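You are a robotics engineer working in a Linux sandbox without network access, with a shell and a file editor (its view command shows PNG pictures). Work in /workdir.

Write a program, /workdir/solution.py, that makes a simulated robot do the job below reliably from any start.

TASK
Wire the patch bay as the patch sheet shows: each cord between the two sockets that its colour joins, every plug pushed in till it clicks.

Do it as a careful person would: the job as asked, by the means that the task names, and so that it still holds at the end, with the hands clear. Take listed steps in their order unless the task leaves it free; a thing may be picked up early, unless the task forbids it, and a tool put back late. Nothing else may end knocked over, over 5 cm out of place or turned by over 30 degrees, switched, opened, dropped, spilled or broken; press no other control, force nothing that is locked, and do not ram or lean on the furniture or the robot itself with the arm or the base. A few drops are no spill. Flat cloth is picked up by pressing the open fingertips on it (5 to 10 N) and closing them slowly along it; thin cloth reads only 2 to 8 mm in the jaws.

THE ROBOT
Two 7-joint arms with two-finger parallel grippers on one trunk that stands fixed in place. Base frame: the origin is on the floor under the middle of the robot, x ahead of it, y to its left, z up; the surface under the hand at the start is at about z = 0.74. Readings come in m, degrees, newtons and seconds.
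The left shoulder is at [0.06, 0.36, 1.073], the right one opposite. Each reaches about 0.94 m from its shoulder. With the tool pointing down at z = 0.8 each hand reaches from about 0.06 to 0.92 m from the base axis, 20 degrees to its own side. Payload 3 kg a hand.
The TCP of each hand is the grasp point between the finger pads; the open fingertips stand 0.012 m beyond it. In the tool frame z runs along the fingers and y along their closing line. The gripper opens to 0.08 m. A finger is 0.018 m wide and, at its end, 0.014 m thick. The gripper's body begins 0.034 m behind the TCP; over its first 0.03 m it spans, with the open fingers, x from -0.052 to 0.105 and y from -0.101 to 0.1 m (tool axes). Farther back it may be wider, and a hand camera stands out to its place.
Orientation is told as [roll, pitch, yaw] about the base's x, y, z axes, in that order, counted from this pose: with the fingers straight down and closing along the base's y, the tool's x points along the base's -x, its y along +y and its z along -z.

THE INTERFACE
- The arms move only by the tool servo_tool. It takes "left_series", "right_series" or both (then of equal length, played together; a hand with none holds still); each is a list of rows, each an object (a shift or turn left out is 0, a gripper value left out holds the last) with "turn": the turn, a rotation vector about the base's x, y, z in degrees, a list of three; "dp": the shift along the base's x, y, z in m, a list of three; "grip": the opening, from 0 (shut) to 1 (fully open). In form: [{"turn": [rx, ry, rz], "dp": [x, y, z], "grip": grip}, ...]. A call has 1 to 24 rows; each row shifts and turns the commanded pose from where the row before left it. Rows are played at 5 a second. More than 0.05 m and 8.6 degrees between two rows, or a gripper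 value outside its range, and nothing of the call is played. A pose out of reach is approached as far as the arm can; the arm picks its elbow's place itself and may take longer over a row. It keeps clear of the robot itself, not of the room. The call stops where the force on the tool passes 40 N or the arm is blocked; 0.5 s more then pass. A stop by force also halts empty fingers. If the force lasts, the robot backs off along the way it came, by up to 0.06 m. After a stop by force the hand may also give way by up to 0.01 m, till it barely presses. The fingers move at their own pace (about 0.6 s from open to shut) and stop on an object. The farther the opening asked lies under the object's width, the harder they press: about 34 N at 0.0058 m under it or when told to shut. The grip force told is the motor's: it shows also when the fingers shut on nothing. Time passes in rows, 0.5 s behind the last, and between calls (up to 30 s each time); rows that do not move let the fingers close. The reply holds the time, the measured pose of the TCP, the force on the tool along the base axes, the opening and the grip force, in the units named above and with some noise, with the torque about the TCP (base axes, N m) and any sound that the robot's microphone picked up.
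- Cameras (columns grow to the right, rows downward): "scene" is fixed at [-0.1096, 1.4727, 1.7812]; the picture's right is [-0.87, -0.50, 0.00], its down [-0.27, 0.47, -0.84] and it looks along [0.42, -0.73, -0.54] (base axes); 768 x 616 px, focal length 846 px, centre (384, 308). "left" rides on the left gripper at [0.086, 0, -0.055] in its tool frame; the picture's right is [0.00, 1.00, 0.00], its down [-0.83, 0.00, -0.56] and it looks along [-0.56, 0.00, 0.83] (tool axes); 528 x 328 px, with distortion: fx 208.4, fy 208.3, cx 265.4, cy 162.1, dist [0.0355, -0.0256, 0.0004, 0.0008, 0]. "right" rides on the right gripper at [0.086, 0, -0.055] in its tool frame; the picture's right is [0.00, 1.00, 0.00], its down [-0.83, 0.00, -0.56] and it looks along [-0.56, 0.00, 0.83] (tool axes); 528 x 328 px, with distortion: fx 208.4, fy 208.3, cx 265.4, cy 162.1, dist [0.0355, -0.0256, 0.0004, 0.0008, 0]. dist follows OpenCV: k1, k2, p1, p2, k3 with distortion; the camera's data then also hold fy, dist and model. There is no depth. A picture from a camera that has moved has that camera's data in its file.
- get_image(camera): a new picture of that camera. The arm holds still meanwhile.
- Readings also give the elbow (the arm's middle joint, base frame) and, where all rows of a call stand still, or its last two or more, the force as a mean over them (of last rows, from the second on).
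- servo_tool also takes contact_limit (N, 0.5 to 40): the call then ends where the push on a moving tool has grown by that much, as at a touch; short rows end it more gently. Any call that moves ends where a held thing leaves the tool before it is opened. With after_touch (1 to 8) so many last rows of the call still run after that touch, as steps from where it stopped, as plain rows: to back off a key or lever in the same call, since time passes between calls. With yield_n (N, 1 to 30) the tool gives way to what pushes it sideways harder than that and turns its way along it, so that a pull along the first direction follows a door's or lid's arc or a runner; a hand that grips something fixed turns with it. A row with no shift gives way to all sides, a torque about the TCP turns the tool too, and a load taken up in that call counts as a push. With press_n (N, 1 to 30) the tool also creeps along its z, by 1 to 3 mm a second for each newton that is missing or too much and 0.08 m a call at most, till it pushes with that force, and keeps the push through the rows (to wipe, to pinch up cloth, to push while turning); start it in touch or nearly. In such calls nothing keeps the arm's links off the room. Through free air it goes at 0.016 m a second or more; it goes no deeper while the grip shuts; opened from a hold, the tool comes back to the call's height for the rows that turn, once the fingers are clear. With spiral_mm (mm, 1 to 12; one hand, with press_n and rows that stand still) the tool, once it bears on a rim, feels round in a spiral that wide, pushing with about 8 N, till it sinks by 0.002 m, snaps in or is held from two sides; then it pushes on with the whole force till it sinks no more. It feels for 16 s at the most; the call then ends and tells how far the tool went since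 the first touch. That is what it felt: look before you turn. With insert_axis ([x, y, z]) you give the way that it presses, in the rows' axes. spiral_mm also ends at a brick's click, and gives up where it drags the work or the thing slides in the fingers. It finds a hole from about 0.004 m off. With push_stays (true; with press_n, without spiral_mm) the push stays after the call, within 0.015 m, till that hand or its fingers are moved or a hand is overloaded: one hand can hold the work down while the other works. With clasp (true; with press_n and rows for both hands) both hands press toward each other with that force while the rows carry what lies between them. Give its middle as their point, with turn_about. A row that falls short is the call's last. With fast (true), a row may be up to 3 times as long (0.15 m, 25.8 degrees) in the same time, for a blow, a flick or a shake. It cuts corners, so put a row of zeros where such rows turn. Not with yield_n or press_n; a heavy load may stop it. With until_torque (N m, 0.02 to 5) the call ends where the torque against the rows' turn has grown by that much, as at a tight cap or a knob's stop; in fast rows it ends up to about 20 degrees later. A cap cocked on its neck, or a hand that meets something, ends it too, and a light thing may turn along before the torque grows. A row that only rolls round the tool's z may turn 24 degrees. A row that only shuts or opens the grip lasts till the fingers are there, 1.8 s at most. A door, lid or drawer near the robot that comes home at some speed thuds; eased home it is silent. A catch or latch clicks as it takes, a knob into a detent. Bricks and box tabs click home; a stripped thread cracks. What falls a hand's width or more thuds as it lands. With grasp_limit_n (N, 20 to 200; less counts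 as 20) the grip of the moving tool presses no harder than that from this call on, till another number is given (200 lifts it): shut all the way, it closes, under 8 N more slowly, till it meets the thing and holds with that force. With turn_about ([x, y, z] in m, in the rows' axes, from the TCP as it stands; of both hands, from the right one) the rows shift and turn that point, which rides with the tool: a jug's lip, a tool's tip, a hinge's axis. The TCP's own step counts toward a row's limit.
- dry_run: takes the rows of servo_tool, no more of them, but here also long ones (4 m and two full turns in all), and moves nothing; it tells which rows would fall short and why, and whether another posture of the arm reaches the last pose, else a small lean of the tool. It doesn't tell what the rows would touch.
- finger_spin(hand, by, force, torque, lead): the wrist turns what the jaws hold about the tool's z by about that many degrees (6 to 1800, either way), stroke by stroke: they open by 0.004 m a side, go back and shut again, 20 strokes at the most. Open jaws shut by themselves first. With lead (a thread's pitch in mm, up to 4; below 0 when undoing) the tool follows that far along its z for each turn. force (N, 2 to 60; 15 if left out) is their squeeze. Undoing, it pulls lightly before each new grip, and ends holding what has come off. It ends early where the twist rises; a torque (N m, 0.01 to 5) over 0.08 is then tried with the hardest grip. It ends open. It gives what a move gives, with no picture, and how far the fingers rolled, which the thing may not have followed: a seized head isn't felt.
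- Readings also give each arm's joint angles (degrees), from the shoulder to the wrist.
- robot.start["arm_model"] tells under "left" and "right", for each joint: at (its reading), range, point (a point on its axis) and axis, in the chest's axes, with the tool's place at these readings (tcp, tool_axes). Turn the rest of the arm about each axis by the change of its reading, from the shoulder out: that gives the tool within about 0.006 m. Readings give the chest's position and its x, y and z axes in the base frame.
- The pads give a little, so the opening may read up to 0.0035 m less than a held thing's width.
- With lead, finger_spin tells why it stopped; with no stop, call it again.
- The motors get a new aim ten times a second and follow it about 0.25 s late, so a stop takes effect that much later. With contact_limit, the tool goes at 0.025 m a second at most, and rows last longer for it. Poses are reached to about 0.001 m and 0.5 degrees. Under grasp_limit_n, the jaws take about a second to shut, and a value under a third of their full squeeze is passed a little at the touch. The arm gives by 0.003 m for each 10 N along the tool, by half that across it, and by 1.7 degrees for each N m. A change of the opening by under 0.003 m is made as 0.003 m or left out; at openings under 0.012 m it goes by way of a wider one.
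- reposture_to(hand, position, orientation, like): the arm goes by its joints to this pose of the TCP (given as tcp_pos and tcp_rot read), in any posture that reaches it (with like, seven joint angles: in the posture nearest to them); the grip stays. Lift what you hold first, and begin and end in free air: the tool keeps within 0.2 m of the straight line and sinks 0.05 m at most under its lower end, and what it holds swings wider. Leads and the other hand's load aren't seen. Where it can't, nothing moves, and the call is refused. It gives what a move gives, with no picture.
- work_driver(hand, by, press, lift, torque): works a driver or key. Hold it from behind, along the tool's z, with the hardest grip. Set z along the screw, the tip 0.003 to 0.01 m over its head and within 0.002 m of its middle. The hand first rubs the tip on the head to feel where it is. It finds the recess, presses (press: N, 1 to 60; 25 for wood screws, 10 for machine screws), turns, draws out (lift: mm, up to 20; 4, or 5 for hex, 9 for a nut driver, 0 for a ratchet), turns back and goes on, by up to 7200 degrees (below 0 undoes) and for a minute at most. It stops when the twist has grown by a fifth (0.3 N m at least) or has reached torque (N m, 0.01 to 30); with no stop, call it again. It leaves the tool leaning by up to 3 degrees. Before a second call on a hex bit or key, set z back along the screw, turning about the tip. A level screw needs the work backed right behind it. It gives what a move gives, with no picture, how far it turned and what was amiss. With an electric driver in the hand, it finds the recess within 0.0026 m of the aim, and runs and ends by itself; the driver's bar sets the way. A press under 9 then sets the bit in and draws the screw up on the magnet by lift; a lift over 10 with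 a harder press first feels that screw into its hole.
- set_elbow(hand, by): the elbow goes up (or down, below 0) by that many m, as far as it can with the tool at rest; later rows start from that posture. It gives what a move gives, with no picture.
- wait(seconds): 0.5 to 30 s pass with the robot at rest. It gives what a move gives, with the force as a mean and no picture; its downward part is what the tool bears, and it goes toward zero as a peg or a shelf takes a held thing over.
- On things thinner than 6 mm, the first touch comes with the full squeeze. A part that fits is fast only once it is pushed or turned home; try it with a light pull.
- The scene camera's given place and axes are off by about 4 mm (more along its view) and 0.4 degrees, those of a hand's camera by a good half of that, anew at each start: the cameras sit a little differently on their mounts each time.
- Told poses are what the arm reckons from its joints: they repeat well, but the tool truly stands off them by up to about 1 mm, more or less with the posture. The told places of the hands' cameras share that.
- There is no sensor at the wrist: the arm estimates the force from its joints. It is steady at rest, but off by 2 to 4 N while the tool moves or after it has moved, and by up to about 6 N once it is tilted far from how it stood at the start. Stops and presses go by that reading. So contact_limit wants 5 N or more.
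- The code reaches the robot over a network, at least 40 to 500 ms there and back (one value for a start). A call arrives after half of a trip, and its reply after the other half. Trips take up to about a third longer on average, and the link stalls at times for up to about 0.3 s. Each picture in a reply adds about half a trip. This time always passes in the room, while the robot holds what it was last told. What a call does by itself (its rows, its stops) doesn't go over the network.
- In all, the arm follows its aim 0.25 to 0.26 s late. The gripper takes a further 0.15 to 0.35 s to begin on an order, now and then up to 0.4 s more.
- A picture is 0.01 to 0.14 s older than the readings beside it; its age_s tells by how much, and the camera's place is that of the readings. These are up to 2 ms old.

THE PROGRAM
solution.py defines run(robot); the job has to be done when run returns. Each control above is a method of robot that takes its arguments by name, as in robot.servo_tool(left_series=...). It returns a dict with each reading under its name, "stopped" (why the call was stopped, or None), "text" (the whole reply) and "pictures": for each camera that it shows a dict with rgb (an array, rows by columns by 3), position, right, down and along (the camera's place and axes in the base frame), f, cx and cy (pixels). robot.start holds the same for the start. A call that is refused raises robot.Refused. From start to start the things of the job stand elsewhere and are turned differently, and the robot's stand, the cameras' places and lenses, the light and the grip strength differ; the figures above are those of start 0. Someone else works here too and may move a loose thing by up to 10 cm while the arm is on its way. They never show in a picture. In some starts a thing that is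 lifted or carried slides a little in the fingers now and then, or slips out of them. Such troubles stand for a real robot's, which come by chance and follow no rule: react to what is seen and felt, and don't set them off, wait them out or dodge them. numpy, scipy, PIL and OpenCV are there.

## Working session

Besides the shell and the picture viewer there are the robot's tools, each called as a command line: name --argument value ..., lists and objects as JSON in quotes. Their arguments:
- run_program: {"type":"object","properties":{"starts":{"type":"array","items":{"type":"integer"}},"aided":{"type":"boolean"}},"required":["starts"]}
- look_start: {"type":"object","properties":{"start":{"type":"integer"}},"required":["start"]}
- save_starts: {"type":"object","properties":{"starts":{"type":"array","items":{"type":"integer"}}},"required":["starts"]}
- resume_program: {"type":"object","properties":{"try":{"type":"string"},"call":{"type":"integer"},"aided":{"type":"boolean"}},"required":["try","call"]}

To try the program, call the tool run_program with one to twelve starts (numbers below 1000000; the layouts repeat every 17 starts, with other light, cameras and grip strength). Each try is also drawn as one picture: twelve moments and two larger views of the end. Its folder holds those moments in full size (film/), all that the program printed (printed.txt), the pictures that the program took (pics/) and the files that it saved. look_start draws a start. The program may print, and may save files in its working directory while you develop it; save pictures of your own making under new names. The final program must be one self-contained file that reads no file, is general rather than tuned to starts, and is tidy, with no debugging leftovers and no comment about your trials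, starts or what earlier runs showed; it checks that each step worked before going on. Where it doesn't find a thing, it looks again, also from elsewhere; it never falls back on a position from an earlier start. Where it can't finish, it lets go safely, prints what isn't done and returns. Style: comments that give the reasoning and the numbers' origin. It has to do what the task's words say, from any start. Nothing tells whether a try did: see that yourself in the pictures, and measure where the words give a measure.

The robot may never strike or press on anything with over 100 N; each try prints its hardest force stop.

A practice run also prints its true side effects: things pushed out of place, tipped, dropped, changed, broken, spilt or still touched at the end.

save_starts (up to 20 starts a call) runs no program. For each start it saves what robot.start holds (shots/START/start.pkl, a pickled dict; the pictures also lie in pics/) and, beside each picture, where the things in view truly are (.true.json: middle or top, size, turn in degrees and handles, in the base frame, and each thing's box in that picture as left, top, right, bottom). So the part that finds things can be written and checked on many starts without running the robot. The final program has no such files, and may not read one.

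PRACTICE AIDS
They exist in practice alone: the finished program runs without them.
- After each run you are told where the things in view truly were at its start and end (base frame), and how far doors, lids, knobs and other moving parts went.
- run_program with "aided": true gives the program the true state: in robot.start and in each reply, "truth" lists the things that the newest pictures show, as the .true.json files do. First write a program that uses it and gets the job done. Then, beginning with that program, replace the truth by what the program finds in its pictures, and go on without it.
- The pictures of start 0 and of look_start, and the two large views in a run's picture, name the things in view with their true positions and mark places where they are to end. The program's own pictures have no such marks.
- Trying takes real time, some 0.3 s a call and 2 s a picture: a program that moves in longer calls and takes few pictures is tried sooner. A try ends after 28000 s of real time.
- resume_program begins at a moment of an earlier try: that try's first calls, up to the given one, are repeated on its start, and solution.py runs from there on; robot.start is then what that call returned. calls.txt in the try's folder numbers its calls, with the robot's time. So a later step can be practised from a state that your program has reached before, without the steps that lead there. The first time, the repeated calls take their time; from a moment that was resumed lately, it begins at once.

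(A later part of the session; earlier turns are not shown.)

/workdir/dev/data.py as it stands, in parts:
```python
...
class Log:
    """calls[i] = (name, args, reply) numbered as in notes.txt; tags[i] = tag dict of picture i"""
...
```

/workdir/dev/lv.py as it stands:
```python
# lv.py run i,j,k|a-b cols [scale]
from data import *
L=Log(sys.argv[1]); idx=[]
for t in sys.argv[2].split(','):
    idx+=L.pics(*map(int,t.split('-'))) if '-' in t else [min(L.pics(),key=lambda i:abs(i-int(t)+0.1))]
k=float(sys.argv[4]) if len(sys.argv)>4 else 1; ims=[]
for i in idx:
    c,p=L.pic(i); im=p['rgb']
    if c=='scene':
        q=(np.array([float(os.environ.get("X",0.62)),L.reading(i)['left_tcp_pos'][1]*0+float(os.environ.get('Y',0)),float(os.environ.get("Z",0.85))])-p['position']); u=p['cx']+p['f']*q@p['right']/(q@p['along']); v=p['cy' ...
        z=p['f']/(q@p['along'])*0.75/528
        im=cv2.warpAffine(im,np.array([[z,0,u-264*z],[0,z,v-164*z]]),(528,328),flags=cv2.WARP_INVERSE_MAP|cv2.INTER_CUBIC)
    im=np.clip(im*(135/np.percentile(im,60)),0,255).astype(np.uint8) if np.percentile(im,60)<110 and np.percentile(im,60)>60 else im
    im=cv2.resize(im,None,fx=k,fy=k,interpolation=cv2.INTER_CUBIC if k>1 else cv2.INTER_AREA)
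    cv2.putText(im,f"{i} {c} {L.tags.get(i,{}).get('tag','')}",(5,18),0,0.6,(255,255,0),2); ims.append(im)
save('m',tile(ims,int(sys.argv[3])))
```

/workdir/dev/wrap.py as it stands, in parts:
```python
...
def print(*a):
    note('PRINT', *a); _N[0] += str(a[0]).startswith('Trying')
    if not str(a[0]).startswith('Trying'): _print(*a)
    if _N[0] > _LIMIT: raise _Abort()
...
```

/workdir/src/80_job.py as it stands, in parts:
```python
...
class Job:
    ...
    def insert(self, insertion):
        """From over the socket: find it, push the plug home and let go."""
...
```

```bash
cd /workdir && cat src/20_view.py src/40_plug.py
```

```text
# ---------------------------------------------------------------------------
# Pictures
# ---------------------------------------------------------------------------

class View:
    """One picture of a hand camera, with its lens, its place and the hand's pose."""

    def __init__(self, picture, hand, reading, mount):
        self.hand = hand
        self.rgb = np.asarray(picture["rgb"], np.float32)
        self.focal = np.array([picture["f"], picture.get("fy", picture["f"])])
        self.centre = np.array([picture["cx"], picture["cy"]])
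        self.dist = np.array(picture.get("dist", np.zeros(5)), float)
        u, _, vt = np.linalg.svd(np.array([picture[k] for k in ("right", "down", "along")], float))
        self.told = np.array(picture["position"], float), u @ vt
        self.tcp, self.tool = tool_pose(reading, hand)
        self.opening = reading[hand + "_gripper_width"]
        self.remount(mount)
        self.free = self._unhidden()

    def remount(self, mount):
        """Correct the told camera pose by a shift (m) and a turn (rad) in the camera's axes."""
        place, axes = self.told
        self.place = place + mount[:3] @ axes
        self.axes = Rotation.from_rotvec(mount[3:]).as_matrix() @ axes

    def project(self, points):
        """Pixels of base-frame points; points behind or far beside the lens land off the picture."""
        p = (np.asarray(points) - self.place) @ self.axes.T
        depth = np.maximum(p[..., 2], 1e-4)
        x, y = p[..., 0] / depth, p[..., 1] / depth
        r2 = np.minimum(x * x + y * y, 2.6)       # the polynomial folds back past the corners
        k1, k2, p1, p2, k3 = self.dist
        gain = 1 + r2 * (k1 + r2 * (k2 + r2 * k3))
        bent = np.stack([x * gain + 2 * p1 * x * y + p2 * (r2 + 2 * x * x),
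                         y * gain + p1 * (r2 + 2 * y * y) + 2 * p2 * x * y], -1)
        return np.clip(bent * self.focal + self.centre, -3000, 3000)

    def rays(self, pixels):
        lens = np.array([[self.focal[0], 0, self.centre[0]], [0, self.focal[1], self.centre[1]], [0, 0, 1]])
        pixels = np.asarray(pixels, float)
        flat = cv2.undistortPoints(pixels.reshape(-1, 1, 2), lens, self.dist)[:, 0]
        return unit(np.c_[flat, np.ones(len(flat))] @ self.axes).reshape(*pixels.shape[:-1], 3)

    def at_height(self, pixels, z):
        rays = self.rays(pixels)
        return self.place + rays * ((z - self.place[2]) / np.minimum(rays[..., 2:], -1e-3))

    def on_plane(self, frame, axis, level=0.0):
        """For every pixel: where it looks at the plane on which a frame's coordinate `axis` is `level`, in that frame."""
        rows, columns = self.free.shape
        rays = self.rays(grid(np.arange(columns), np.arange(rows)).swapaxes(0, 1)) @ frame.axes
        eye = frame.local(self.place)
        reach = (level - eye[axis]) / (rays[..., axis] + 1e-12)
        return eye + rays * np.where(reach > 0, reach, 1e3)[..., None]

    def look_up(self, image, points):
        """Values of a picture-sized array at base-frame points, 0 off the picture."""
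        return sample(image, self.project(points))

    def _unhidden(self):
        """1 where the hand's own fingers and palm do not cover the picture."""
        mask = np.ones(self.rgb.shape[:2], np.uint8)
        for sign in (1, -1):
            for near, far in zip(FINGER_SECTIONS, FINGER_SECTIONS[1:]):
                corners = [(x, sign * (self.opening / 2 + y), z) for z, half, inner, outer in (near, far)
                           for x in (-half, half) for y in (inner, outer)]
                pixels = self.project(self.tcp + np.array(corners) @ self.tool.T)
                cv2.fillConvexPoly(mask, cv2.convexHull(np.round(pixels).astype(np.int32)), 0)
        mask[-8:] = 0
        return cv2.erode(mask, np.ones((5, 5), np.uint8)).astype(np.float32)


def sample(image, pixels):
    flat = pixels.reshape(-1, 2).astype(np.float32)
    padded = np.pad(flat, ((0, -len(flat) % 512), (0, 0))).reshape(-1, 512, 2)    # remap wants a 2-D map
    values = cv2.remap(image, padded, None, cv2.INTER_LINEAR).reshape(-1, *image.shape[2:])
    return values[:len(flat)].reshape(*pixels.shape[:-1], *image.shape[2:])


# A finger's cross-sections from tip to root: z, half width, inner and outer y beyond half the opening.
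FINGER_SECTIONS = [(0.012, 0.009, 0.0, 0.0145), (-0.007, 0.009, 0.0, 0.015),
                   (-0.009, 0.009, 0.007, 0.016), (-0.026, 0.0105, 0.012, 0.027),
                   (-0.045, 0.0105, 0.012, 0.027)]


# ---------------------------------------------------------------------------
# Plugs
# ---------------------------------------------------------------------------

# Places along a plug, from the middle of its barrel towards the tip.
TIP, RING, SHOULDER, HEEL, TAIL = 0.045, 0.0356, 0.016, -0.016, -0.028       # RING is the pin's black insulator
PIN_LENGTH, SEATED_HEIGHT = TIP - SHOULDER, SHOULDER - TAIL
BARREL, PIN = 0.007, 0.0032                   # radii
FIT_SHORT = 0.002                             # blur rounds the shoulder off, so a fitted outline lies this far back
LYING = TABLE + BARREL                        # height of a plug's axis when it lies flat
TABLE_EXTENT = ((0.28, 1.0), (-0.85, 0.85))   # where plugs are looked for


class Plug:
    def __init__(self, colour, middle, pin, score=1.0):
        self.colour, self.middle, self.pin, self.score = colour, np.asarray(middle, float), unit(pin), score

    def at(self, along):
        return self.middle + np.multiply.outer(along, self.pin)


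def local_median(grey, size):
    return cv2.medianBlur(np.clip(grey * 128, 0, 255).astype(np.uint8), size) / np.float32(128)


def table_brightness(view, grey, bare):
    """The table's grey round each pixel: a median over 0.07 m, which plugs and cords don't sway but shadows do."""
    size = 2 * int(np.clip(0.035 * view.focal[0] / (view.place[2] - TABLE), 15, 60)) + 1
    chequer = np.indices(grey.shape).sum(0) % 2 * 2           # as many lows as highs leave a median as it is
    median = local_median(np.where(bare, grey, chequer), size)
    enough = cv2.blur(bare.astype(np.float32), (size, size)) > 0.15
    return np.where(enough, np.clip(median, 0.45, 2), 1).astype(np.float32)


def add_evidence(view, bay, sheet):
    """Give the view a map for each colour: +1 on that colour, -1 off it, 0 where the picture can't tell."""
    rgb = balanced(view)
    shares = colour_shares(rgb)
    coloured = np.minimum(sum(shares[colour] for colour in HUES), 1)
    _, y, z = np.moveaxis(view.on_plane(sheet, 0), 2, 0)
    known = (view.free > 0) & ~((np.abs(y) < SHEET_HALF_WIDTH + 0.005) & (z > SHEET_SPAN[0]) & (z < SHEET_SPAN[1]))
    top = np.abs(view.on_plane(bay, 2)[..., :2])
    case = (top < BAY_HALF + 0.002).all(2)
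    # The label strips and the sockets' rings are as light as a white plug.
    printed = case & ((np.abs(top[..., 0] - np.mean(LABEL_BAND)) < np.ptp(LABEL_BAND) / 2 + 0.002)
                      | (np.hypot(top[..., 0] - ROW_GAP / 2, top[..., 1] % PITCH - PITCH / 2) < 0.009))
    view.grey = rgb.mean(2)
    table = table_brightness(view, view.grey, known & ~case & (coloured < 0.2) & (view.grey > 0.45))
    table[case] = 0.55                        # over the dark case, white in shade stands out as well
    # White is 1.6 times as light as the table on top, and about 1.2 times towards its flanks.
    shares["white"] = np.clip((view.grey / table - 1.05) / 0.3, 0, 1) * shares["grey"]
    view.evidence = {}
    for colour in COLOURS:
        share = shares[colour]
        covered = np.clip(coloured - (share if colour in HUES else 0), 0, 1)      # another cord may lie on top
        signed = (2 * share - 1 + covered) * (known if colour in HUES else known & ~printed)
        view.evidence[colour] = cv2.GaussianBlur(np.clip(signed, -1, 1).astype(np.float32), (0, 0), 0.6)
    view.coloured, view.known = coloured, known.astype(np.float32)


WHITE_LIFT = 0.0035
# The outline of barrel and cone as (place along the plug, radius).
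FLANK = np.array([(s, BARREL) for s in np.linspace(0.014, -0.014, 7)]
                 + [(-0.0185, 0.0052), (-0.022, 0.0043), (-0.0255, 0.0035)])


def outline_score(views, colour, middles, pins):
    """How well plugs at these poses match the pictures: about 0.8 for a plug, 0.35 for bare cord."""
    total = weight = 0
    along, radius = FLANK.T
    shown = middles
    if colour == "white":         # only its lit upper side stands out from the table
        shown, radius = middles + WHITE_LIFT * (UP - pins[:, 2:] * pins), radius * 0.92
    for view in views:
        sight = shown - view.place
        distance = np.linalg.norm(sight, axis=1, keepdims=True)
        sight = sight / distance
        end_on = (sight * pins).sum(1, keepdims=True)
        across = unit(np.cross(pins, sight))
        ahead = unit(pins - end_on * sight)                       # the pin's direction in the picture
        rim = np.cross(across, pins) * -np.sign(end_on)           # the side of the shoulder that shows foremost
        margin = np.maximum(1.3 * distance / view.focal[0], 0.001)
        axis = shown[:, None] + along[:, None] * pins[:, None]
        inside, outside = [axis[:, ::2]], []
        for side in (1, -1):
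            inside.append(axis + side * (radius - margin)[..., None] * across[:, None])
            outside.append(axis + side * (radius + margin)[..., None] * across[:, None])
            for spread in (0.7, 0.8, 0.9):
                edge = shown + SHOULDER * pins + radius[0] * (side * spread * across + np.sqrt(1 - spread ** 2) * rim)
                inside.append((edge - margin * ahead - side * 0.5 * margin * across)[:, None])
                outside.append((edge + margin * ahead)[:, None])
        inside, outside = np.concatenate(inside, 1), np.concatenate(outside, 1)
        values = view.look_up(view.evidence[colour], np.concatenate([inside, outside], 1))
        count = inside.shape[1]
        nearness = 1 / distance.mean()                            # a nearer picture tells more
        total = total + nearness * (values[:, :count].mean(1) - values[:, count:].mean(1)) / 2
        weight += nearness
    slope = np.abs(pins[:, 2])
    lowest = np.minimum(middles[:, 2] - SHOULDER * slope - BARREL * np.sqrt(1 - np.minimum(slope, 1) ** 2),
                        middles[:, 2] + TIP * pins[:, 2])
    return total / weight - 30 * np.maximum(TABLE - 0.001 - lowest, 0)


def pin_score(views, plug):
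    """0 to 1: a bare metal pin stands out ahead of the barrel, and ends at the tip."""
    scores = []
    for view in views:
        across = unit(np.cross(plug.pin, plug.middle - view.place))
        axis = plug.at(np.r_[np.linspace(0.021, 0.033, 5), 0.041, np.linspace(0.051, 0.057, 3)])
        strip = axis[:, None] + np.array([-6, -2, -1, 0, 1, 2, 6])[:, None] * 0.001 * across
        if view.look_up(view.known, axis).mean() < 0.7:
            continue
        grey = view.look_up(view.grey, strip)
        contrast = np.minimum(*[np.abs(grey[:, 1:-1] - grey[:, [k]]).max(1) for k in (0, -1)])
        metal = np.clip(contrast / 0.25 - 0.3, 0, 1) * (1 - view.look_up(view.coloured, axis))
        scores.append(metal[:6].mean() * (1 - 0.7 * metal[6:].min()))
    return np.mean(scores) if scores else 0.5


def climb(score, start, spread, samples=160):
    """The best parameters near `start`: sample round the estimate, move to the best eighth, and narrow in."""
    random = np.random.default_rng(0)
    mean, spread = np.array(start, float), np.diag(spread)
    for _ in range(8):
        trials = mean + random.standard_normal((samples, len(mean))) @ spread
        best = trials[np.argsort(-score(trials))[:20]]
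        steps, mean = best - (mean + best.mean(0)) / 2, best.mean(0)
        spread = np.linalg.cholesky(steps.T @ steps / len(best) * 1.2 + 1e-14 * np.eye(len(mean))).T
    return mean


def refine(views, plug, shift, tilt, level=False):
    """The best pose nearby; with `level` the plug keeps its height and slope."""
    def score(poses):
        return outline_score(views, plug.colour, poses[:, :3], unit(poses[:, 3:]))

    pose = climb(score, np.r_[plug.middle, plug.pin], np.outer([shift, tilt], [1, 1, not level]).ravel())
    return Plug(plug.colour, pose[:3], pose[3:], score(pose[None])[0])


def settle(views, plug):
    """The refined pose; flat on the table if that fits about as well, since two pictures tell a slope only to 5 degrees."""
    plug = refine(views, plug, 0.003, 0.2)
    if plug.middle[2] < LYING + 0.007 and abs(plug.pin[2]) < 0.35:
        flat = refine(views, Plug(plug.colour, [*plug.middle[:2], LYING], plug.pin * [1, 1, 0]), 0.002, 0.05, level=True)
        if flat.score > plug.score - 0.035:
            return flat
    return plug


def barrel_seeds(views, colour):
    """Points where the colour is too thick for a cord in one picture and also shows in the others."""
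    soft = [cv2.GaussianBlur(view.evidence[colour], (0, 0), 1.5) for view in views]
    heights = np.arange(LYING, TABLE + 0.2, 0.002)
    seeds = []
    for view, image in zip(views, soft):
        thickness = cv2.distanceTransform((view.evidence[colour] > 0).astype(np.uint8), cv2.DIST_L2, 5)
        thickness = cv2.GaussianBlur(thickness, (0, 0), 1.5)
        peaks = np.argwhere((thickness == ndimage.maximum_filter(thickness, 9)) & (thickness > 1.5))
        for v, u in peaks[np.argsort(-thickness[tuple(peaks.T)])][:40]:
            points = np.array([view.at_height([u, v], z) for z in heights])
            radius = thickness[v, u] * ((points - view.place) @ view.axes[2]) / view.focal[0]
            fits = (radius > 0.003) & (radius < 0.011) & (points[:, 2] < view.place[2] - 0.05)
            for axis, (low, high) in enumerate(TABLE_EXTENT):
                fits &= (points[:, axis] > low) & (points[:, axis] < high)
            support = sum(other.look_up(values, points) for other, values in zip(views, soft) if other is not view)
            support = np.where(fits, support - 2 * (heights - LYING), -9)
            if support.max() > 0.3:
                seeds.append((support.max() + 200 * radius[support.argmax()], points[support.argmax()]))
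    return thinned([point for _, point in sorted(seeds, key=lambda seed: -seed[0])])


def lying_seeds(views, colour):
    """The same at the table's level only, which also serves where two plugs touch and make one patch of colour."""
    points = grid(*[np.arange(low, high, 0.002) for low, high in TABLE_EXTENT], [LYING])[:, :, 0]
    shown = np.all([view.look_up(view.evidence[colour], points) > 0 for view in views], 0)
    radius = 0.002 * cv2.distanceTransform(shown.astype(np.uint8), cv2.DIST_L2, 5)
    thick = radius > 0.8 * BARREL
    return thinned(points[thick][np.argsort(np.abs(radius[thick] - BARREL))])


def thinned(points):
    """The first eight that lie a barrel's width apart."""
    kept = []
    for point in points:
        if len(kept) < 8 and all(np.linalg.norm(point - other) > 2 * BARREL for other in kept):
            kept.append(point)
    return kept


def sphere(count):
    z = np.linspace(-1, 1, count)
    angle = np.arange(count) * np.pi * (3 - np.sqrt(5))
    return np.c_[np.sqrt(1 - z * z) * np.cos(angle), np.sqrt(1 - z * z) * np.sin(angle), z]


def showing(views, colour, point):
    """The views in which a plug at this point would be in sight."""
    around = point + 0.015 * sphere(12)
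    return [view for view in views if np.abs(view.look_up(view.evidence[colour], around)).mean() > 0.35]


def find_plugs(views, colour):
    """The plugs of a colour that at least two of the views show, the best match first."""
    directions = sphere(400)
    plugs = []
    for seed in barrel_seeds(views, colour) + lying_seeds(views, colour):
        seen = showing(views, colour, seed)
        if len(seen) < 2 or any(np.linalg.norm(p.at([0.008, -0.008, -0.02]) - seed, axis=1).min() < 0.009 for p in plugs):
            continue
        pins = np.tile(directions, (3, 1))
        middles = seed + np.repeat([-0.006, 0, 0.006], len(directions))[:, None] * pins
        best = outline_score(seen, colour, middles, pins).argmax()
        first = settle(seen, Plug(colour, middles[best], pins[best]))
        # Barrel and cone are nearly alike end for end, so the other way round gets its own try.
        both = [first, settle(seen, Plug(colour, first.at(-0.004), -first.pin))]
        for plug in both:
            plug.score += 0.3 * (pin_score(seen, plug) - 1)
        plug = max(both, key=lambda p: p.score)
        if plug.score > 0.3:
            plugs.append(plug)
    # One plug in the first picture and its twin in the second make a ghost in the air. So a line of sight shows only
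    # one plug, and one that lies on the table has the better claim to it.
    kept = []
    for plug in sorted(plugs, key=lambda p: 0.1 * (p.middle[2] > LYING + BARREL) - p.score):
        if all(np.linalg.norm(np.cross(unit(other.middle - view.place), plug.middle - view.place)) > 0.009
               for other in kept for view in views):
            kept.append(plug)
    return sorted(kept, key=lambda p: -p.score)


def find_hanging_white(views, spot):
    """Hanging, a white barrel is as grey as the table. What shows is its dark pin and the lit rim of its heel."""
    maps = []
    for view in views:
        ratio = cv2.GaussianBlur(view.grey, (0, 0), 0.6) / np.maximum(local_median(view.grey, 25), 0.6)
        plain = view.known * (1 - view.coloured) * (ndimage.minimum_filter(local_median(view.grey, 15), 9) > 0.65)
        maps.append([np.float32(plain * np.clip(x, 0, 1)) for x in ((0.9 - ratio) / 0.35, (ratio - 1.03) / 0.25)])
        view.evidence["white"] = np.float32(plain * np.clip(np.abs(ratio - 1) / 0.1 - 0.5, -0.5, 0.4))    # its faint cord

    def score(poses):
        middles, pins, total = poses[:, None, :3], unit(poses[:, None, 3:]), 0
        for view, (dark, light) in zip(views, maps):
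            sight = unit(middles - view.place)
            across = unit(np.cross(pins, sight))
            near = np.cross(pins, across)
            hidden = BARREL * np.abs((sight * pins).sum(2) / (sight * near).sum(2))[..., None]    # by the barrel's rim
            root, tip = middles + (SHOULDER + hidden) * pins, middles + TIP * pins
            bar = root + np.linspace(0.1, 0.9, 6)[:, None] * (tip - root)
            around = [bar + 1.6 * PIN * across, bar - 1.6 * PIN * across, root - 0.002 * pins, tip + 0.003 * pins]
            arc = np.radians(np.linspace(-80, 80, 7))[:, None]
            rim = middles + HEEL * pins + 0.0062 * (np.cos(arc) * near + np.sin(arc) * across)
            total = total + view.look_up(dark, bar).mean(1) - sum(view.look_up(dark, p).mean(1) for p in around) / 3
            total = total + (view.look_up(light, rim) - view.look_up(light, rim + 0.004 * pins)).mean(1)
        return total / (1.5 * len(views))

    # Where both pictures are dark the pin may be. Behind a kink in the cord it hangs up to 65 degrees off plumb.
    points = spot + grid(*[np.arange(-0.09, 0.09, 0.003)] * 2, np.arange(-0.055, 0.06, 0.003))
    darkness = np.min([view.look_up(cv2.GaussianBlur(dark, (0, 0), 2), points) for view, (dark, _) in zip(views, maps)], 0)
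    peaks = np.where(darkness == ndimage.maximum_filter(darkness, 7), darkness, 0)
    pins, fits = np.tile(sphere(3000)[:870], (5, 1)), []
    for point in points.reshape(-1, 3)[np.argsort(-peaks.ravel())[:5]]:
        poses = np.c_[point - np.repeat(np.linspace(0.027, 0.043, 5), 870)[:, None] * pins, pins]
        fits.append(climb(score, poses[score(poses).argmax()], np.repeat([0.0015, 0.04], 3)))
    pose = fits[score(np.array(fits)).argmax()]
    return Plug("white", pose[:3], pose[3:], score(pose[None])[0])


def plug_shows(view, colour, mouth):
    """Whether the foot of a barrel of that colour stands right on a socket. White is judged higher up, where it has
    the dark case behind it instead of the socket's ring."""
    near = unit((view.place - mouth) * [1, 1, 0])
    heights = np.linspace(0.002, 0.007, 4) + 0.011 * (colour == "white")
    face = grid([0.9 * BARREL], [-0.003, 0, 0.003], heights) @ np.array([near, np.cross(UP, near), UP])
    return view.look_up(view.evidence[colour], mouth + face).mean() > 0.2


def off_axis(points, plug):
    """Distance of points from the plug's axis, between its tail and its tip."""
    along = np.clip((points - plug.middle) @ plug.pin, TAIL, TIP)
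    return np.linalg.norm(points - plug.at(along), axis=1)


def follow_cord(views, plug):
    """The first 0.2 m of a hanging plug's cord, step by step: where the pictures show it, else towards plumb."""
    soft = [cv2.GaussianBlur(view.evidence[plug.colour], (0, 0), 1.2) for view in views]
    bends = 0.1 * grid(*[np.arange(-4, 5)] * 3).reshape(-1, 3)
    points, onward = [plug.at(TAIL)], -plug.pin
    for _ in range(25):
        ways = unit(onward + bends)
        seen = sum(view.look_up(image, points[-1] + 0.008 * ways) for view, image in zip(views, soft))
        plumb = unit(np.r_[(plug.middle - points[-1])[:2], 0.08])
        best = ways[(seen - (bends ** 2).sum(1) + 2 * ways @ plumb).argmax()]
        points.append(points[-1] + 0.008 * best)
        onward = unit(onward + best)
    return np.array(points)


def trace_cords(first, second):
    """{colour: points in space, about 5 mm apart}: each pixel is put at the lowest height where both views agree."""
    heights = TABLE + np.arange(0, 0.27, 0.002)
    cords = {}
    for colour in COLOURS:
        pixels = np.argwhere(first.evidence[colour][::2, ::2] > 0.3)[:, ::-1] * 2
        if len(pixels) == 0:
            continue
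        pixels = pixels[::1 + len(pixels) // 1500]
        rays = first.rays(pixels)
        rays = rays[rays[:, 2] < -0.4]
        points = first.place + rays[:, None] * ((heights - first.place[2]) / rays[:, 2:])[..., None]
        agree = second.look_up(second.evidence[colour], points) > 0.2
        begun = np.cumsum(agree, 1) > 0
        run = agree & (np.cumsum(begun & ~agree, 1) == 0)
        found = (run.sum(1) > 0) & (run.sum(1) < 25)          # a long run: the cord lies along the baseline
        points = (points * run[..., None]).sum(1)[found] / run.sum(1)[found, None]
        for axis, (low, high) in enumerate(TABLE_EXTENT):
            points = points[(points[:, axis] > low) & (points[:, axis] < high)]
        cords[colour] = points[np.unique(np.round(points / 0.005), axis=0, return_index=True)[1]]
    return cords
```

```bash
cd /workdir && awk '{n=substr($1,2)+0; if (n>=245 && n<=276) print}' runs/024_start78/notes.txt | cut -c1-260; grep -h " push " runs/024_*/notes.txt runs/023_*/notes.txt | awk '{print $4, $5}' | sort -k2 -g | awk '{print $2}' | tr '\n' ' '; ls runs/024_start78
```

```text
#245 t584 push 0 -5.32e-05 (0.7, -2.1, 5.2) stopped in row 19 (right hand): the force on the tool changed by as much as was asked; the commanded pose now lies on the row's line, as far along as the tool got snap
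#252 t614 plan white (1, 7) left -165 -66.3 False 0.885
#256 t618 peck [0.4000 1.1 0.3000] 0.0226 [-1.0 0.0000 0.5000]
#259 t621 peck [-1.1 -0.7000 0.9000] 0.00117 [2.0 0.0000 1.0]
#261 t625 peck [1.5 0.4000 -16.3] 1 [1.5 0.0000 1.0]
#264 t630 grip 0.0133
#266 t636   stop/sound stopped in row 19 (left hand): the force on the tool passed its limit at 40 N (the readings are from after the stop); the commanded pose is now the measured one snap
#266 t636 push 0 0.000879 (3.3, 2.8, 5.4) stopped in row 19 (left hand): the force on the tool passed its limit at 40 N (the readings are from after the stop); the commanded pose is now the measured one snap
#275 t660 pick yellow (0.768, 0.754) [0.4418 -0.3370 0.7470] right [173.3 -16.0 0.0001] -74 0.028 0.706 None False
-0.0111 -0.0105 -0.00985 -0.00859 -0.00805 -0.00785 -0.00714 -0.00682 -0.00673 -0.00639 -0.00629 -0.00595 -0.00593 -0.00563 -0.0056 -0.00545 -0.00514 -0.00509 -0.00505 -0.00492 -0.00481 -0.00475 -0.00465 -0.00461 -0.00451 -0.00449 -0.00432 -0.00429 -0.00422 -0.00411 -0.00405 -0.00389 -0.00387 -0.00379 -0.00376 -0.00371 -0.0037 -0.00369 -0.00369 -0.00369 -0.00369 -0.00365 -0.0036 -0.00355 -0.00353 -0.00351 -0.00349 -0.00347 -0.00345 -0.00345 -0.00345 -0.00343 -0.00339 -0.00332 -0.00326 -0.00325 -0.00317 -0.00307 -0.00307 -0.00306 -0.00305 -0.00305 -0.00302 -0.00301 -0.00295 -0.00292 -0.00284 -0.00281 -0.0028 -0.00279 -0.00275 -0.00275 -0.00272 -0.00269 -0.00267 -0.00266 -0.00265 -0.00264 -0.00262 -0.00261 -0.00261 -0.00258 -0.00255 -0.0025 -0.00247 -0.00246 -0.00244 -0.00241 -0.00241 -0.00239 -0.00235 -0.00235 -0.00234 -0.00234 -0.00232 -0.00232 -0.00229 -0.00225 -0.00223 -0.00222 -0.0022 -0.00219 -0.00217 -0.00215 -0.00214 -0.00213 -0.00212 -0.00211 -0.00211 -0.0021 -0.00205 -0.00205 -0.00204 -0.00202 -0.00202 -0.00202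 -0.00201 -0.002 -0.002 -0.00195 -0.00194 -0.00193 -0.00192 -0.00192 -0.00185 -0.00184 -0.00183 -0.00182 -0.00181 -0.00181 -0.00181 -0.00181 -0.0018 -0.0018 -0.00177 -0.00177 -0.00172 -0.00172 -0.00169 -0.00169 -0.00168 -0.00168 -0.00164 -0.00164 -0.00162 -0.0016 -0.0016 -0.00159 -0.00155 -0.00155 -0.00154 -0.00154 -0.00153 -0.00149 -0.00148 -0.00146 -0.00145 -0.00142 -0.00141 -0.00141 -0.0014 -0.0014 -0.0014 -0.00137 -0.00136 -0.00133 -0.0013 -0.0013 -0.00127 -0.00125 -0.00125 -0.00125 -0.00125 -0.00123 -0.00123 -0.00121 -0.00121 -0.0012 -0.00116 -0.00115 -0.00115 -0.00114 -0.00112 -0.00111 -0.00105 -0.000997 -0.000991 -0.000981 -0.000975 -0.000961 -0.000956 -0.000946 -0.000934 -0.000923 -0.000917 -0.000905 -0.000897 -0.000851 -0.000849 -0.000846 -0.000825 -0.000822 -0.000791 -0.00077 -0.000749 -0.00072 -0.000715 -0.000678 -0.000613 -0.000515 -0.000443 -0.000296 -0.000253 -0.000208 -0.000143 -0.000108 -9.74e-05 -7.56e-05 -6.09e-05 -5.32e-05 -3.72e-05 -2.14e-05 -1.54e-05 7.75e-06 2.51e-05 2.51e-05 5.74e-05 9.94e-05 0.000149 0.000154 0.000196 0.000235 0.000278 0.000288 0.00035 0.000408 0.000414 0.000511 0.000574 0.00058 0.000596 0.00066 0.000742 0.000879 0.000951 0.00117 0.00129 0.00156 0.00166 0.00172 0.00179 0.00183 0.00196 0.00215 0.00223 0.00225 0.0024 0.00264 0.00305 0.0031 0.00365 0.00395 0.00445 0.00446 0.00455 0.0047 0.00496 0.00595 0.00757 0.00825 0.00947 0.00998 0.0101 calls.txt
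film
film.png
log.pkl
notes.txt
pics
printed.txt
solution.py
```

```bash
cd /workdir && X=0.66 Y=-0.05 Z=0.83 python dev/lv.py 024_start78 250-275,785-794 3 && cat dev/data.py
```

```text
import pickle,glob,os,sys
import numpy as np, cv2
np.set_printoptions(precision=4,suppress=True,linewidth=170)
def source(upto='99'):
    g={}
    exec(compile(''.join(open(f).read() for f in sorted(glob.glob('/workdir/src/*.py')) if os.path.basename(f)[:2]<=upto),'sol','exec'),g); return g
from scipy.spatial.transform import Rotation
def survey(s,G):
    d=glob.glob(f'/workdir/runs/00[67]_start{s}')[0]; out=[]
    st=pickle.load(open(f'/workdir/shots/{s}/start.pkl','rb'))
    for f in sorted(glob.glob(d+'/shot*.pkl')):
        p=pickle.load(open(f,'rb')); h=p['cam']
        v0=G['View'](st['pictures'][h],h,st,np.zeros(6)); v=G['View'](p,h,st,np.zeros(6))
        T=v.axes.T@v0.axes@v0.tool; t=v.place+v.axes.T@v0.axes@(v0.tcp-v0.place)
        rd={h+'_tcp_pos':t,h+'_tcp_rot':Rotation.from_matrix(T@G['FINGERS_DOWN']).as_euler('xyz',degrees=True),h+'_gripper_width':0.08}
        v=G['View'](p,h,rd,np.zeros(6)); v.tag=p['tag']; v.truth=p['read']['truth']; out.append(v)
    return out
def save(name,rgb): cv2.imwrite('/workdir/v/'+name+'.png',np.clip(rgb,0,255).astype(np.uint8)[:,:,::-1])
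def tile(ims,cols):
    ims=list(ims)
    while len(ims)%cols: ims.append(np.zeros_like(ims[0]))
    return np.vstack([np.hstack(ims[i:i+cols]) for i in range(0,len(ims),cols)])
class Log:
    """calls[i] = (name, args, reply) numbered as in notes.txt; tags[i] = tag dict of picture i"""
    def __init__(s,run):
        s.dir=glob.glob(f'/workdir/runs/{run}*')[0]; s.calls=[]; s.tags={}
        with open(s.dir+'/log.pkl','rb') as f:
            while True:
                try: c=pickle.load(f)
                except Exception: break
                if c[0]=='tag': s.tags[len(s.calls)-1]=c[1]
                else: s.calls.append(c)
    def pic(s,i):
        c,p=next(iter(s.calls[i][2]['pictures'].items())); return c,dict(p,rgb=cv2.imdecode(p['rgb'],1))
    def pics(s,a=1,b=10**6): return [i for i in range(max(a,1),min(b+1,len(s.calls))) if s.calls[i][0]=='get_image']
    def reading(s,i):
        while 'left_tcp_pos' not in s.calls[i][2]: i-=1
        return s.calls[i][2]
    def view(s,i,G,mounts=None):
        c,p=s.pic(i); return G['View'](p,c,s.reading(i),mounts[c] if mounts else np.zeros(6))
    def job(s,G):
        """replay the survey"""
        class Fake:
            start=s.calls[0][2]; Refused=KeyError; n=0
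            def __getattr__(f,name):
                def call(**k):
                    f.n+=1; nm,a,r=s.calls[f.n]
                    assert nm==name,(f.n,nm,name)
                    return dict(r,pictures={c:dict(p,rgb=cv2.imdecode(p['rgb'],1)) for c,p in r['pictures'].items()})
                return call
            def tag(f,*a): pass
        j=G['Job'](Fake()); j.survey(); return j
def bulk(G,arm,q):
    """spheres (centres, radii, names) of forearm and wrist"""
    P,A,tcp,T=[x[0] for x in arm.forward(np.asarray(q,float)[None])]
    el,w=P[3],P[5]; f=A[4]*np.sign(A[4]@(w-el)); z=T[:,2]; a7=tcp+z*((w-tcp)@z)
    C=[w-f*t for t in np.linspace(.2,.38,5)]+[w-f*t+A[5]*.085 for t in np.linspace(0,.2,7)]+[w+A[5]*t for t in (.04,0.0)]+[(w+a7)/2,a7-z*.01,a7+z*.04]
    return np.array(C),np.array([.06]*5+list(np.linspace(.066,.04,7))+[.055]*2+[.05,.048,.064]),['fore']*5+['plate']*7+['wrist']*5,tcp,T
def arm_gap(G,arms,q,w):
    B={h:bulk(G,arms[h],q[h]) for h in arms}; best=(9,'')
    d=np.linalg.norm(B['left'][0][:,None]-B['right'][0],axis=2)-B['left'][1][:,None]-B['right'][1]; best=(d.min(),'arms')
    for h,o in(('left','right'),('right','left')):
        C,R,N,_,_=B[h]; boxes=G['hand_boxes'](w[o])
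        d=G['distances']((C-B[o][3])@B[o][4],boxes)-R; best=min(best,(d.min(),h[0]+N[d.argmin()]))
        pts=np.concatenate([m+(G['grid']((-1,1),(-1,0,1),(-1,1)).reshape(-1,3)*hf)@ax.T for m,hf,ax in G['hand_boxes'](w[h])]); pts=np.r_[pts,pts*[1,-1,1]]
        best=min(best,(G['distances']((pts@B[h][4].T+B[h][3]-B[o][3])@B[o][4],boxes).min(),'hands'))
    return best
def state(run,G,L=None):
    """(bay, sheet, mounts, wiring) of a run, cached"""
    f=f'/workdir/dev/cache/{run}.pkl'; os.makedirs('/workdir/dev/cache',exist_ok=True)
    if not os.path.exists(f):
        G['note']=lambda*a:0; j=(L or Log(run)).job(G)
        pickle.dump((j.bay.origin,j.bay.yaw,j.sheet.__dict__,j.rig.mounts,j.wiring),open(f,'wb'))
    o,y,sd,m,w=pickle.load(open(f,'rb')); s=G['Sheet'].__new__(G['Sheet']); s.__dict__.update(sd)
    return G['Bay'](*o,y),s,m,w
def notes(run):
    import re
    return [(int(m[1]),m[2]) for l in open(f'/workdir/runs/{run}/notes.txt') if (m:=re.match(r'#(\d+) t\d+ (.*)',l))]
```

View /workdir/v/m.png

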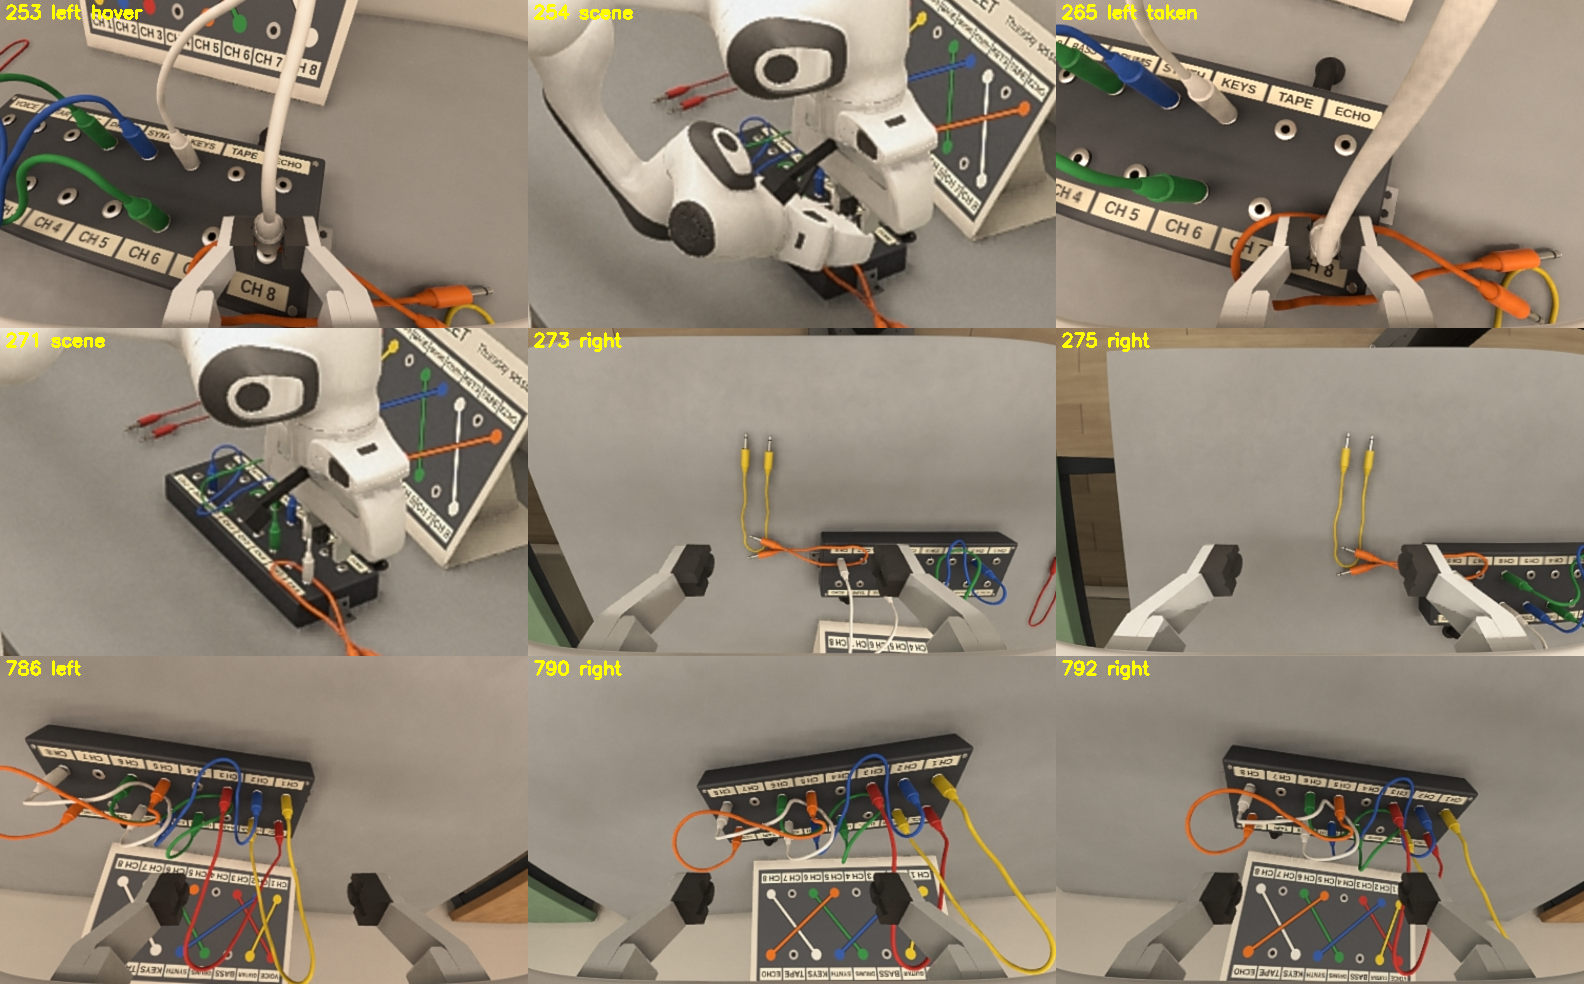

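```bash
cd /workdir && python - <<'E'
import sys; sys.path.insert(0,'dev')
from data import *
L=Log('024_start78')
for i in list(range(254,272))+list(range(764,795)):
    n,a,r=L.calls[i]
    if n=='get_image': print(i,'pic',a); continue
    print(i,n,[k for k in a if 'series' not in k],[k[0] for k in a if 'series' in k],'t%.1f'%r['time'],np.array(r['left_tcp_pos']),np.array(r['left_wrist_force']),r['left_gripper_width'],np.array(r['right_wrist_force']),r.get('heard'),str(r['stopped'])[:50])
E
```

```text
254 pic {'camera': 'scene'}
255 servo_tool ['contact_limit'] ['l'] t615.2 [ 0.6247 -0.2025  0.8524] [2.2 3.5 2.1] 0.0131 [-1.  -1.2  4.1] None None
256 servo_tool ['contact_limit'] ['l'] t617.8 [ 0.6244 -0.2033  0.8435] [3.  3.1 0.7] 0.0131 [-0.6 -1.6  3. ] None stopped in row 9 (left hand): the force on the too
257 servo_tool ['contact_limit'] ['l'] t618.8 [ 0.6254 -0.2015  0.8494] [2.3 2.2 0.6] 0.0131 [-0.6 -1.5  3. ] None None
258 servo_tool [] ['l'] t619.5 [ 0.6253 -0.2018  0.848 ] [3.  2.1 0.9] 0.0131 [-0.5 -1.6  2.9] None None
259 servo_tool ['contact_limit'] ['l'] t621.2 [ 0.6254 -0.2011  0.8441] [4.  1.5 0.3] 0.0131 [-0.7 -1.5  3. ] None stopped in row 5 (left hand): the force on the too
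260 servo_tool ['contact_limit'] ['l'] t622.2 [ 0.6223 -0.2026  0.8492] [2.7 2.9 0.1] 0.0131 [-0.6 -1.6  3. ] None None
261 servo_tool ['contact_limit'] ['l'] t625.2 [ 0.6231 -0.2029  0.8269] [ 7.  -0.2  3.5] 0.0132 [-0.6 -1.5  3.1] None None
262 servo_tool [] ['l'] t627.3 [ 0.6232 -0.2029  0.8269] [4.5 0.9 0.4] 0.0212 [-0.6 -1.4  3. ] None None
263 servo_tool [] ['l'] t629.3 [ 0.6274 -0.2005  0.8256] [3.2 1.8 1. ] 0.0212 [-0.5 -1.5  3. ] None None
264 servo_tool [] ['l'] t630.5 [ 0.6275 -0.2008  0.8258] [3.4 0.9 1.7] 0.0133 [-0.6 -1.5  3.1] None None
265 pic {'camera': 'left'}
266 servo_tool ['contact_limit'] ['l'] t635.5 [ 0.628  -0.2019  0.8151] [3.3 2.8 5.4] 0.0134 [-1.  -1.1  2.7] snap stopped in row 19 (left hand): the force on the to
267 servo_tool [] ['l'] t636.7 [ 0.6287 -0.202   0.8134] [3.6 2.3 2.3] 0.0214 [-1.1 -1.2  2.7] None None
268 servo_tool ['contact_limit'] ['l'] t642.9 [ 0.5191 -0.231   0.8915] [3.4 2.7 1.1] 0.0214 [-0.2 -0.6  2.1] None None
269 servo_tool ['contact_limit'] ['l'] t649.0 [ 0.5197 -0.2304  1.0294] [ 2.3  1.2 -1.3] 0.0214 [-0.9 -0.2  1.5] None None
270 servo_tool [] ['l'] t654.6 [0.4211 0.5498 1.1497] [-0.4  0.3 -0.5] 0.0214 [-0.3 -0.8  1.3] None None
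271 pic {'camera': 'scene'}
764 pic {'camera': 'right'}
765 servo_tool ['contact_limit'] ['r'] t1947.2 [ 0.4994 -0.0941  0.9605] [1.8 1.9 1.1] 0.0131 [ 1.2 -1.1  6.3] snap stopped in row 18 (right hand): the force on the t
766 servo_tool [] ['r'] t1949.1 [ 0.4995 -0.0941  0.9604] [2.  1.9 1.2] 0.0131 [ 2.6 -1.3  3.3] None None
767 servo_tool ['contact_limit'] ['r'] t1955.1 [ 0.4996 -0.0941  0.9603] [1.9 1.9 1. ] 0.0131 [ 2.9 -1.5  1.5] None None
768 servo_tool ['contact_limit'] ['r'] t1961.4 [ 0.4995 -0.0942  0.9604] [1.5 1.3 1.1] 0.0131 [0.9 0.1 2.9] None None
769 servo_tool [] ['r'] t1964.0 [ 0.5003 -0.0938  0.9604] [ 2.1  0.7 -0.2] 0.0131 [1.3 0.2 0.5] None None
770 servo_tool ['contact_limit'] ['l'] t1969.1 [ 0.5224 -0.0704  0.8545] [ 1.8  2.4 -0.5] 0.0131 [ 2.1 -0.8  2.9] None None
771 servo_tool ['contact_limit'] ['l'] t1973.7 [ 0.6239 -0.071   0.8547] [ 3.6  4.3 -0.5] 0.0131 [ 0.1 -0.4  3.1] None None
772 pic {'camera': 'left'}
773 pic {'camera': 'scene'}
774 servo_tool ['contact_limit'] ['l'] t1975.0 [ 0.6241 -0.0715  0.855 ] [ 3.6  3.7 -0.3] 0.0131 [ 0.1 -0.4  3.1] None None
775 servo_tool [] ['l'] t1975.8 [ 0.6235 -0.0711  0.8552] [ 4.   3.1 -0.6] 0.0131 [ 0.1 -0.4  3.1] None None
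776 servo_tool ['contact_limit'] ['l'] t1979.7 [ 0.6232 -0.0714  0.8279] [ 3.6  2.4 -1.3] 0.0131 [0.7 0.3 2.6] None stopped in row 15 (left hand): the force on the to
777 servo_tool ['contact_limit'] ['l'] t1984.0 [ 0.6239 -0.072   0.8167] [4.2 2.9 0.7] 0.0131 [ 1.6 -0.1  1.2] snap stopped in row 19 (left hand): the force on the to
778 servo_tool [] ['l'] t1985.2 [ 0.6239 -0.0711  0.8159] [3.6 2.8 0.7] 0.0211 [ 1.7 -0.1  1.2] None None
779 servo_tool ['contact_limit'] ['l'] t1991.2 [ 0.506  -0.073   0.8841] [ 4.3  3.3 -1.1] 0.0211 [ 1.  -0.1  3.3] None None
780 servo_tool ['contact_limit'] ['l'] t1997.7 [ 0.5068 -0.0728  1.0294] [1.3 1.1 0.3] 0.0211 [ 0.6 -0.1  0.5] None None
781 servo_tool [] ['l'] t2002.9 [0.4191 0.5503 1.1496] [ 1.2 -1.3  0.5] 0.0211 [-0.8 -0.2  1.7] None None
782 pic {'camera': 'scene'}
783 servo_tool [] ['l'] t2005.9 [0.5324 0.0955 0.991 ] [-0.1  1.5  0.1] 0.08 [-0.4  0.2  2.1] None None
784 pic {'camera': 'left'}
785 servo_tool [] ['l'] t2007.4 [0.5339 0.0562 0.9902] [ 0.9  1.1 -0.1] 0.08 [0.1 0.5 2.6] None None
786 pic {'camera': 'left'}
787 servo_tool [] ['l'] t2008.7 [0.5341 0.0564 1.0305] [ 2.4  2.3 -0.7] 0.08 [1.1 0.  2.9] None None
788 servo_tool [] ['l'] t2011.5 [0.4197 0.5507 1.1502] [1.5 0.2 0.2] 0.08 [-0.3 -0.8  1.6] None None
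789 servo_tool [] ['r'] t2014.3 [0.4198 0.5502 1.1505] [1.9 2.2 0.8] 0.08 [ 1.  -1.1  1.8] None None
790 pic {'camera': 'right'}
791 servo_tool [] ['r'] t2015.8 [0.42   0.5505 1.1501] [2.  2.  0.4] 0.08 [1.1 0.6 3. ] None None
792 pic {'camera': 'right'}
793 servo_tool [] ['r'] t2017.1 [0.4201 0.5504 1.1501] [ 2.3  2.8 -0.3] 0.08 [ 2.  -1.1  2.1] None None
794 servo_tool [] ['r'] t2019.7 [0.42   0.5505 1.1501] [ 2.2  1.3 -0.4] 0.08 [0.6 1.2 2.4] None None
```

```bash
cd /workdir && X=0.55 Y=-0.15 Z=0.85 python dev/lv.py 024_start78 97-175 4 0.8 && cp v/m.png v/m78.png; X=0.5 Y=0.1 Z=0.9 python dev/lv.py 024_start81 318-345 4 0.8; ls runs | grep -E "start(10|27|44|61|78|13|30|47|64|81|98)$"
```

```text
007_start10
007_start13
012_start13
013_start13
014_start13
016_start13
017_start27
020_start30
021_start44
021_start47
022_start44
023_start61
023_start64
024_start78
024_start81
024_start98
```

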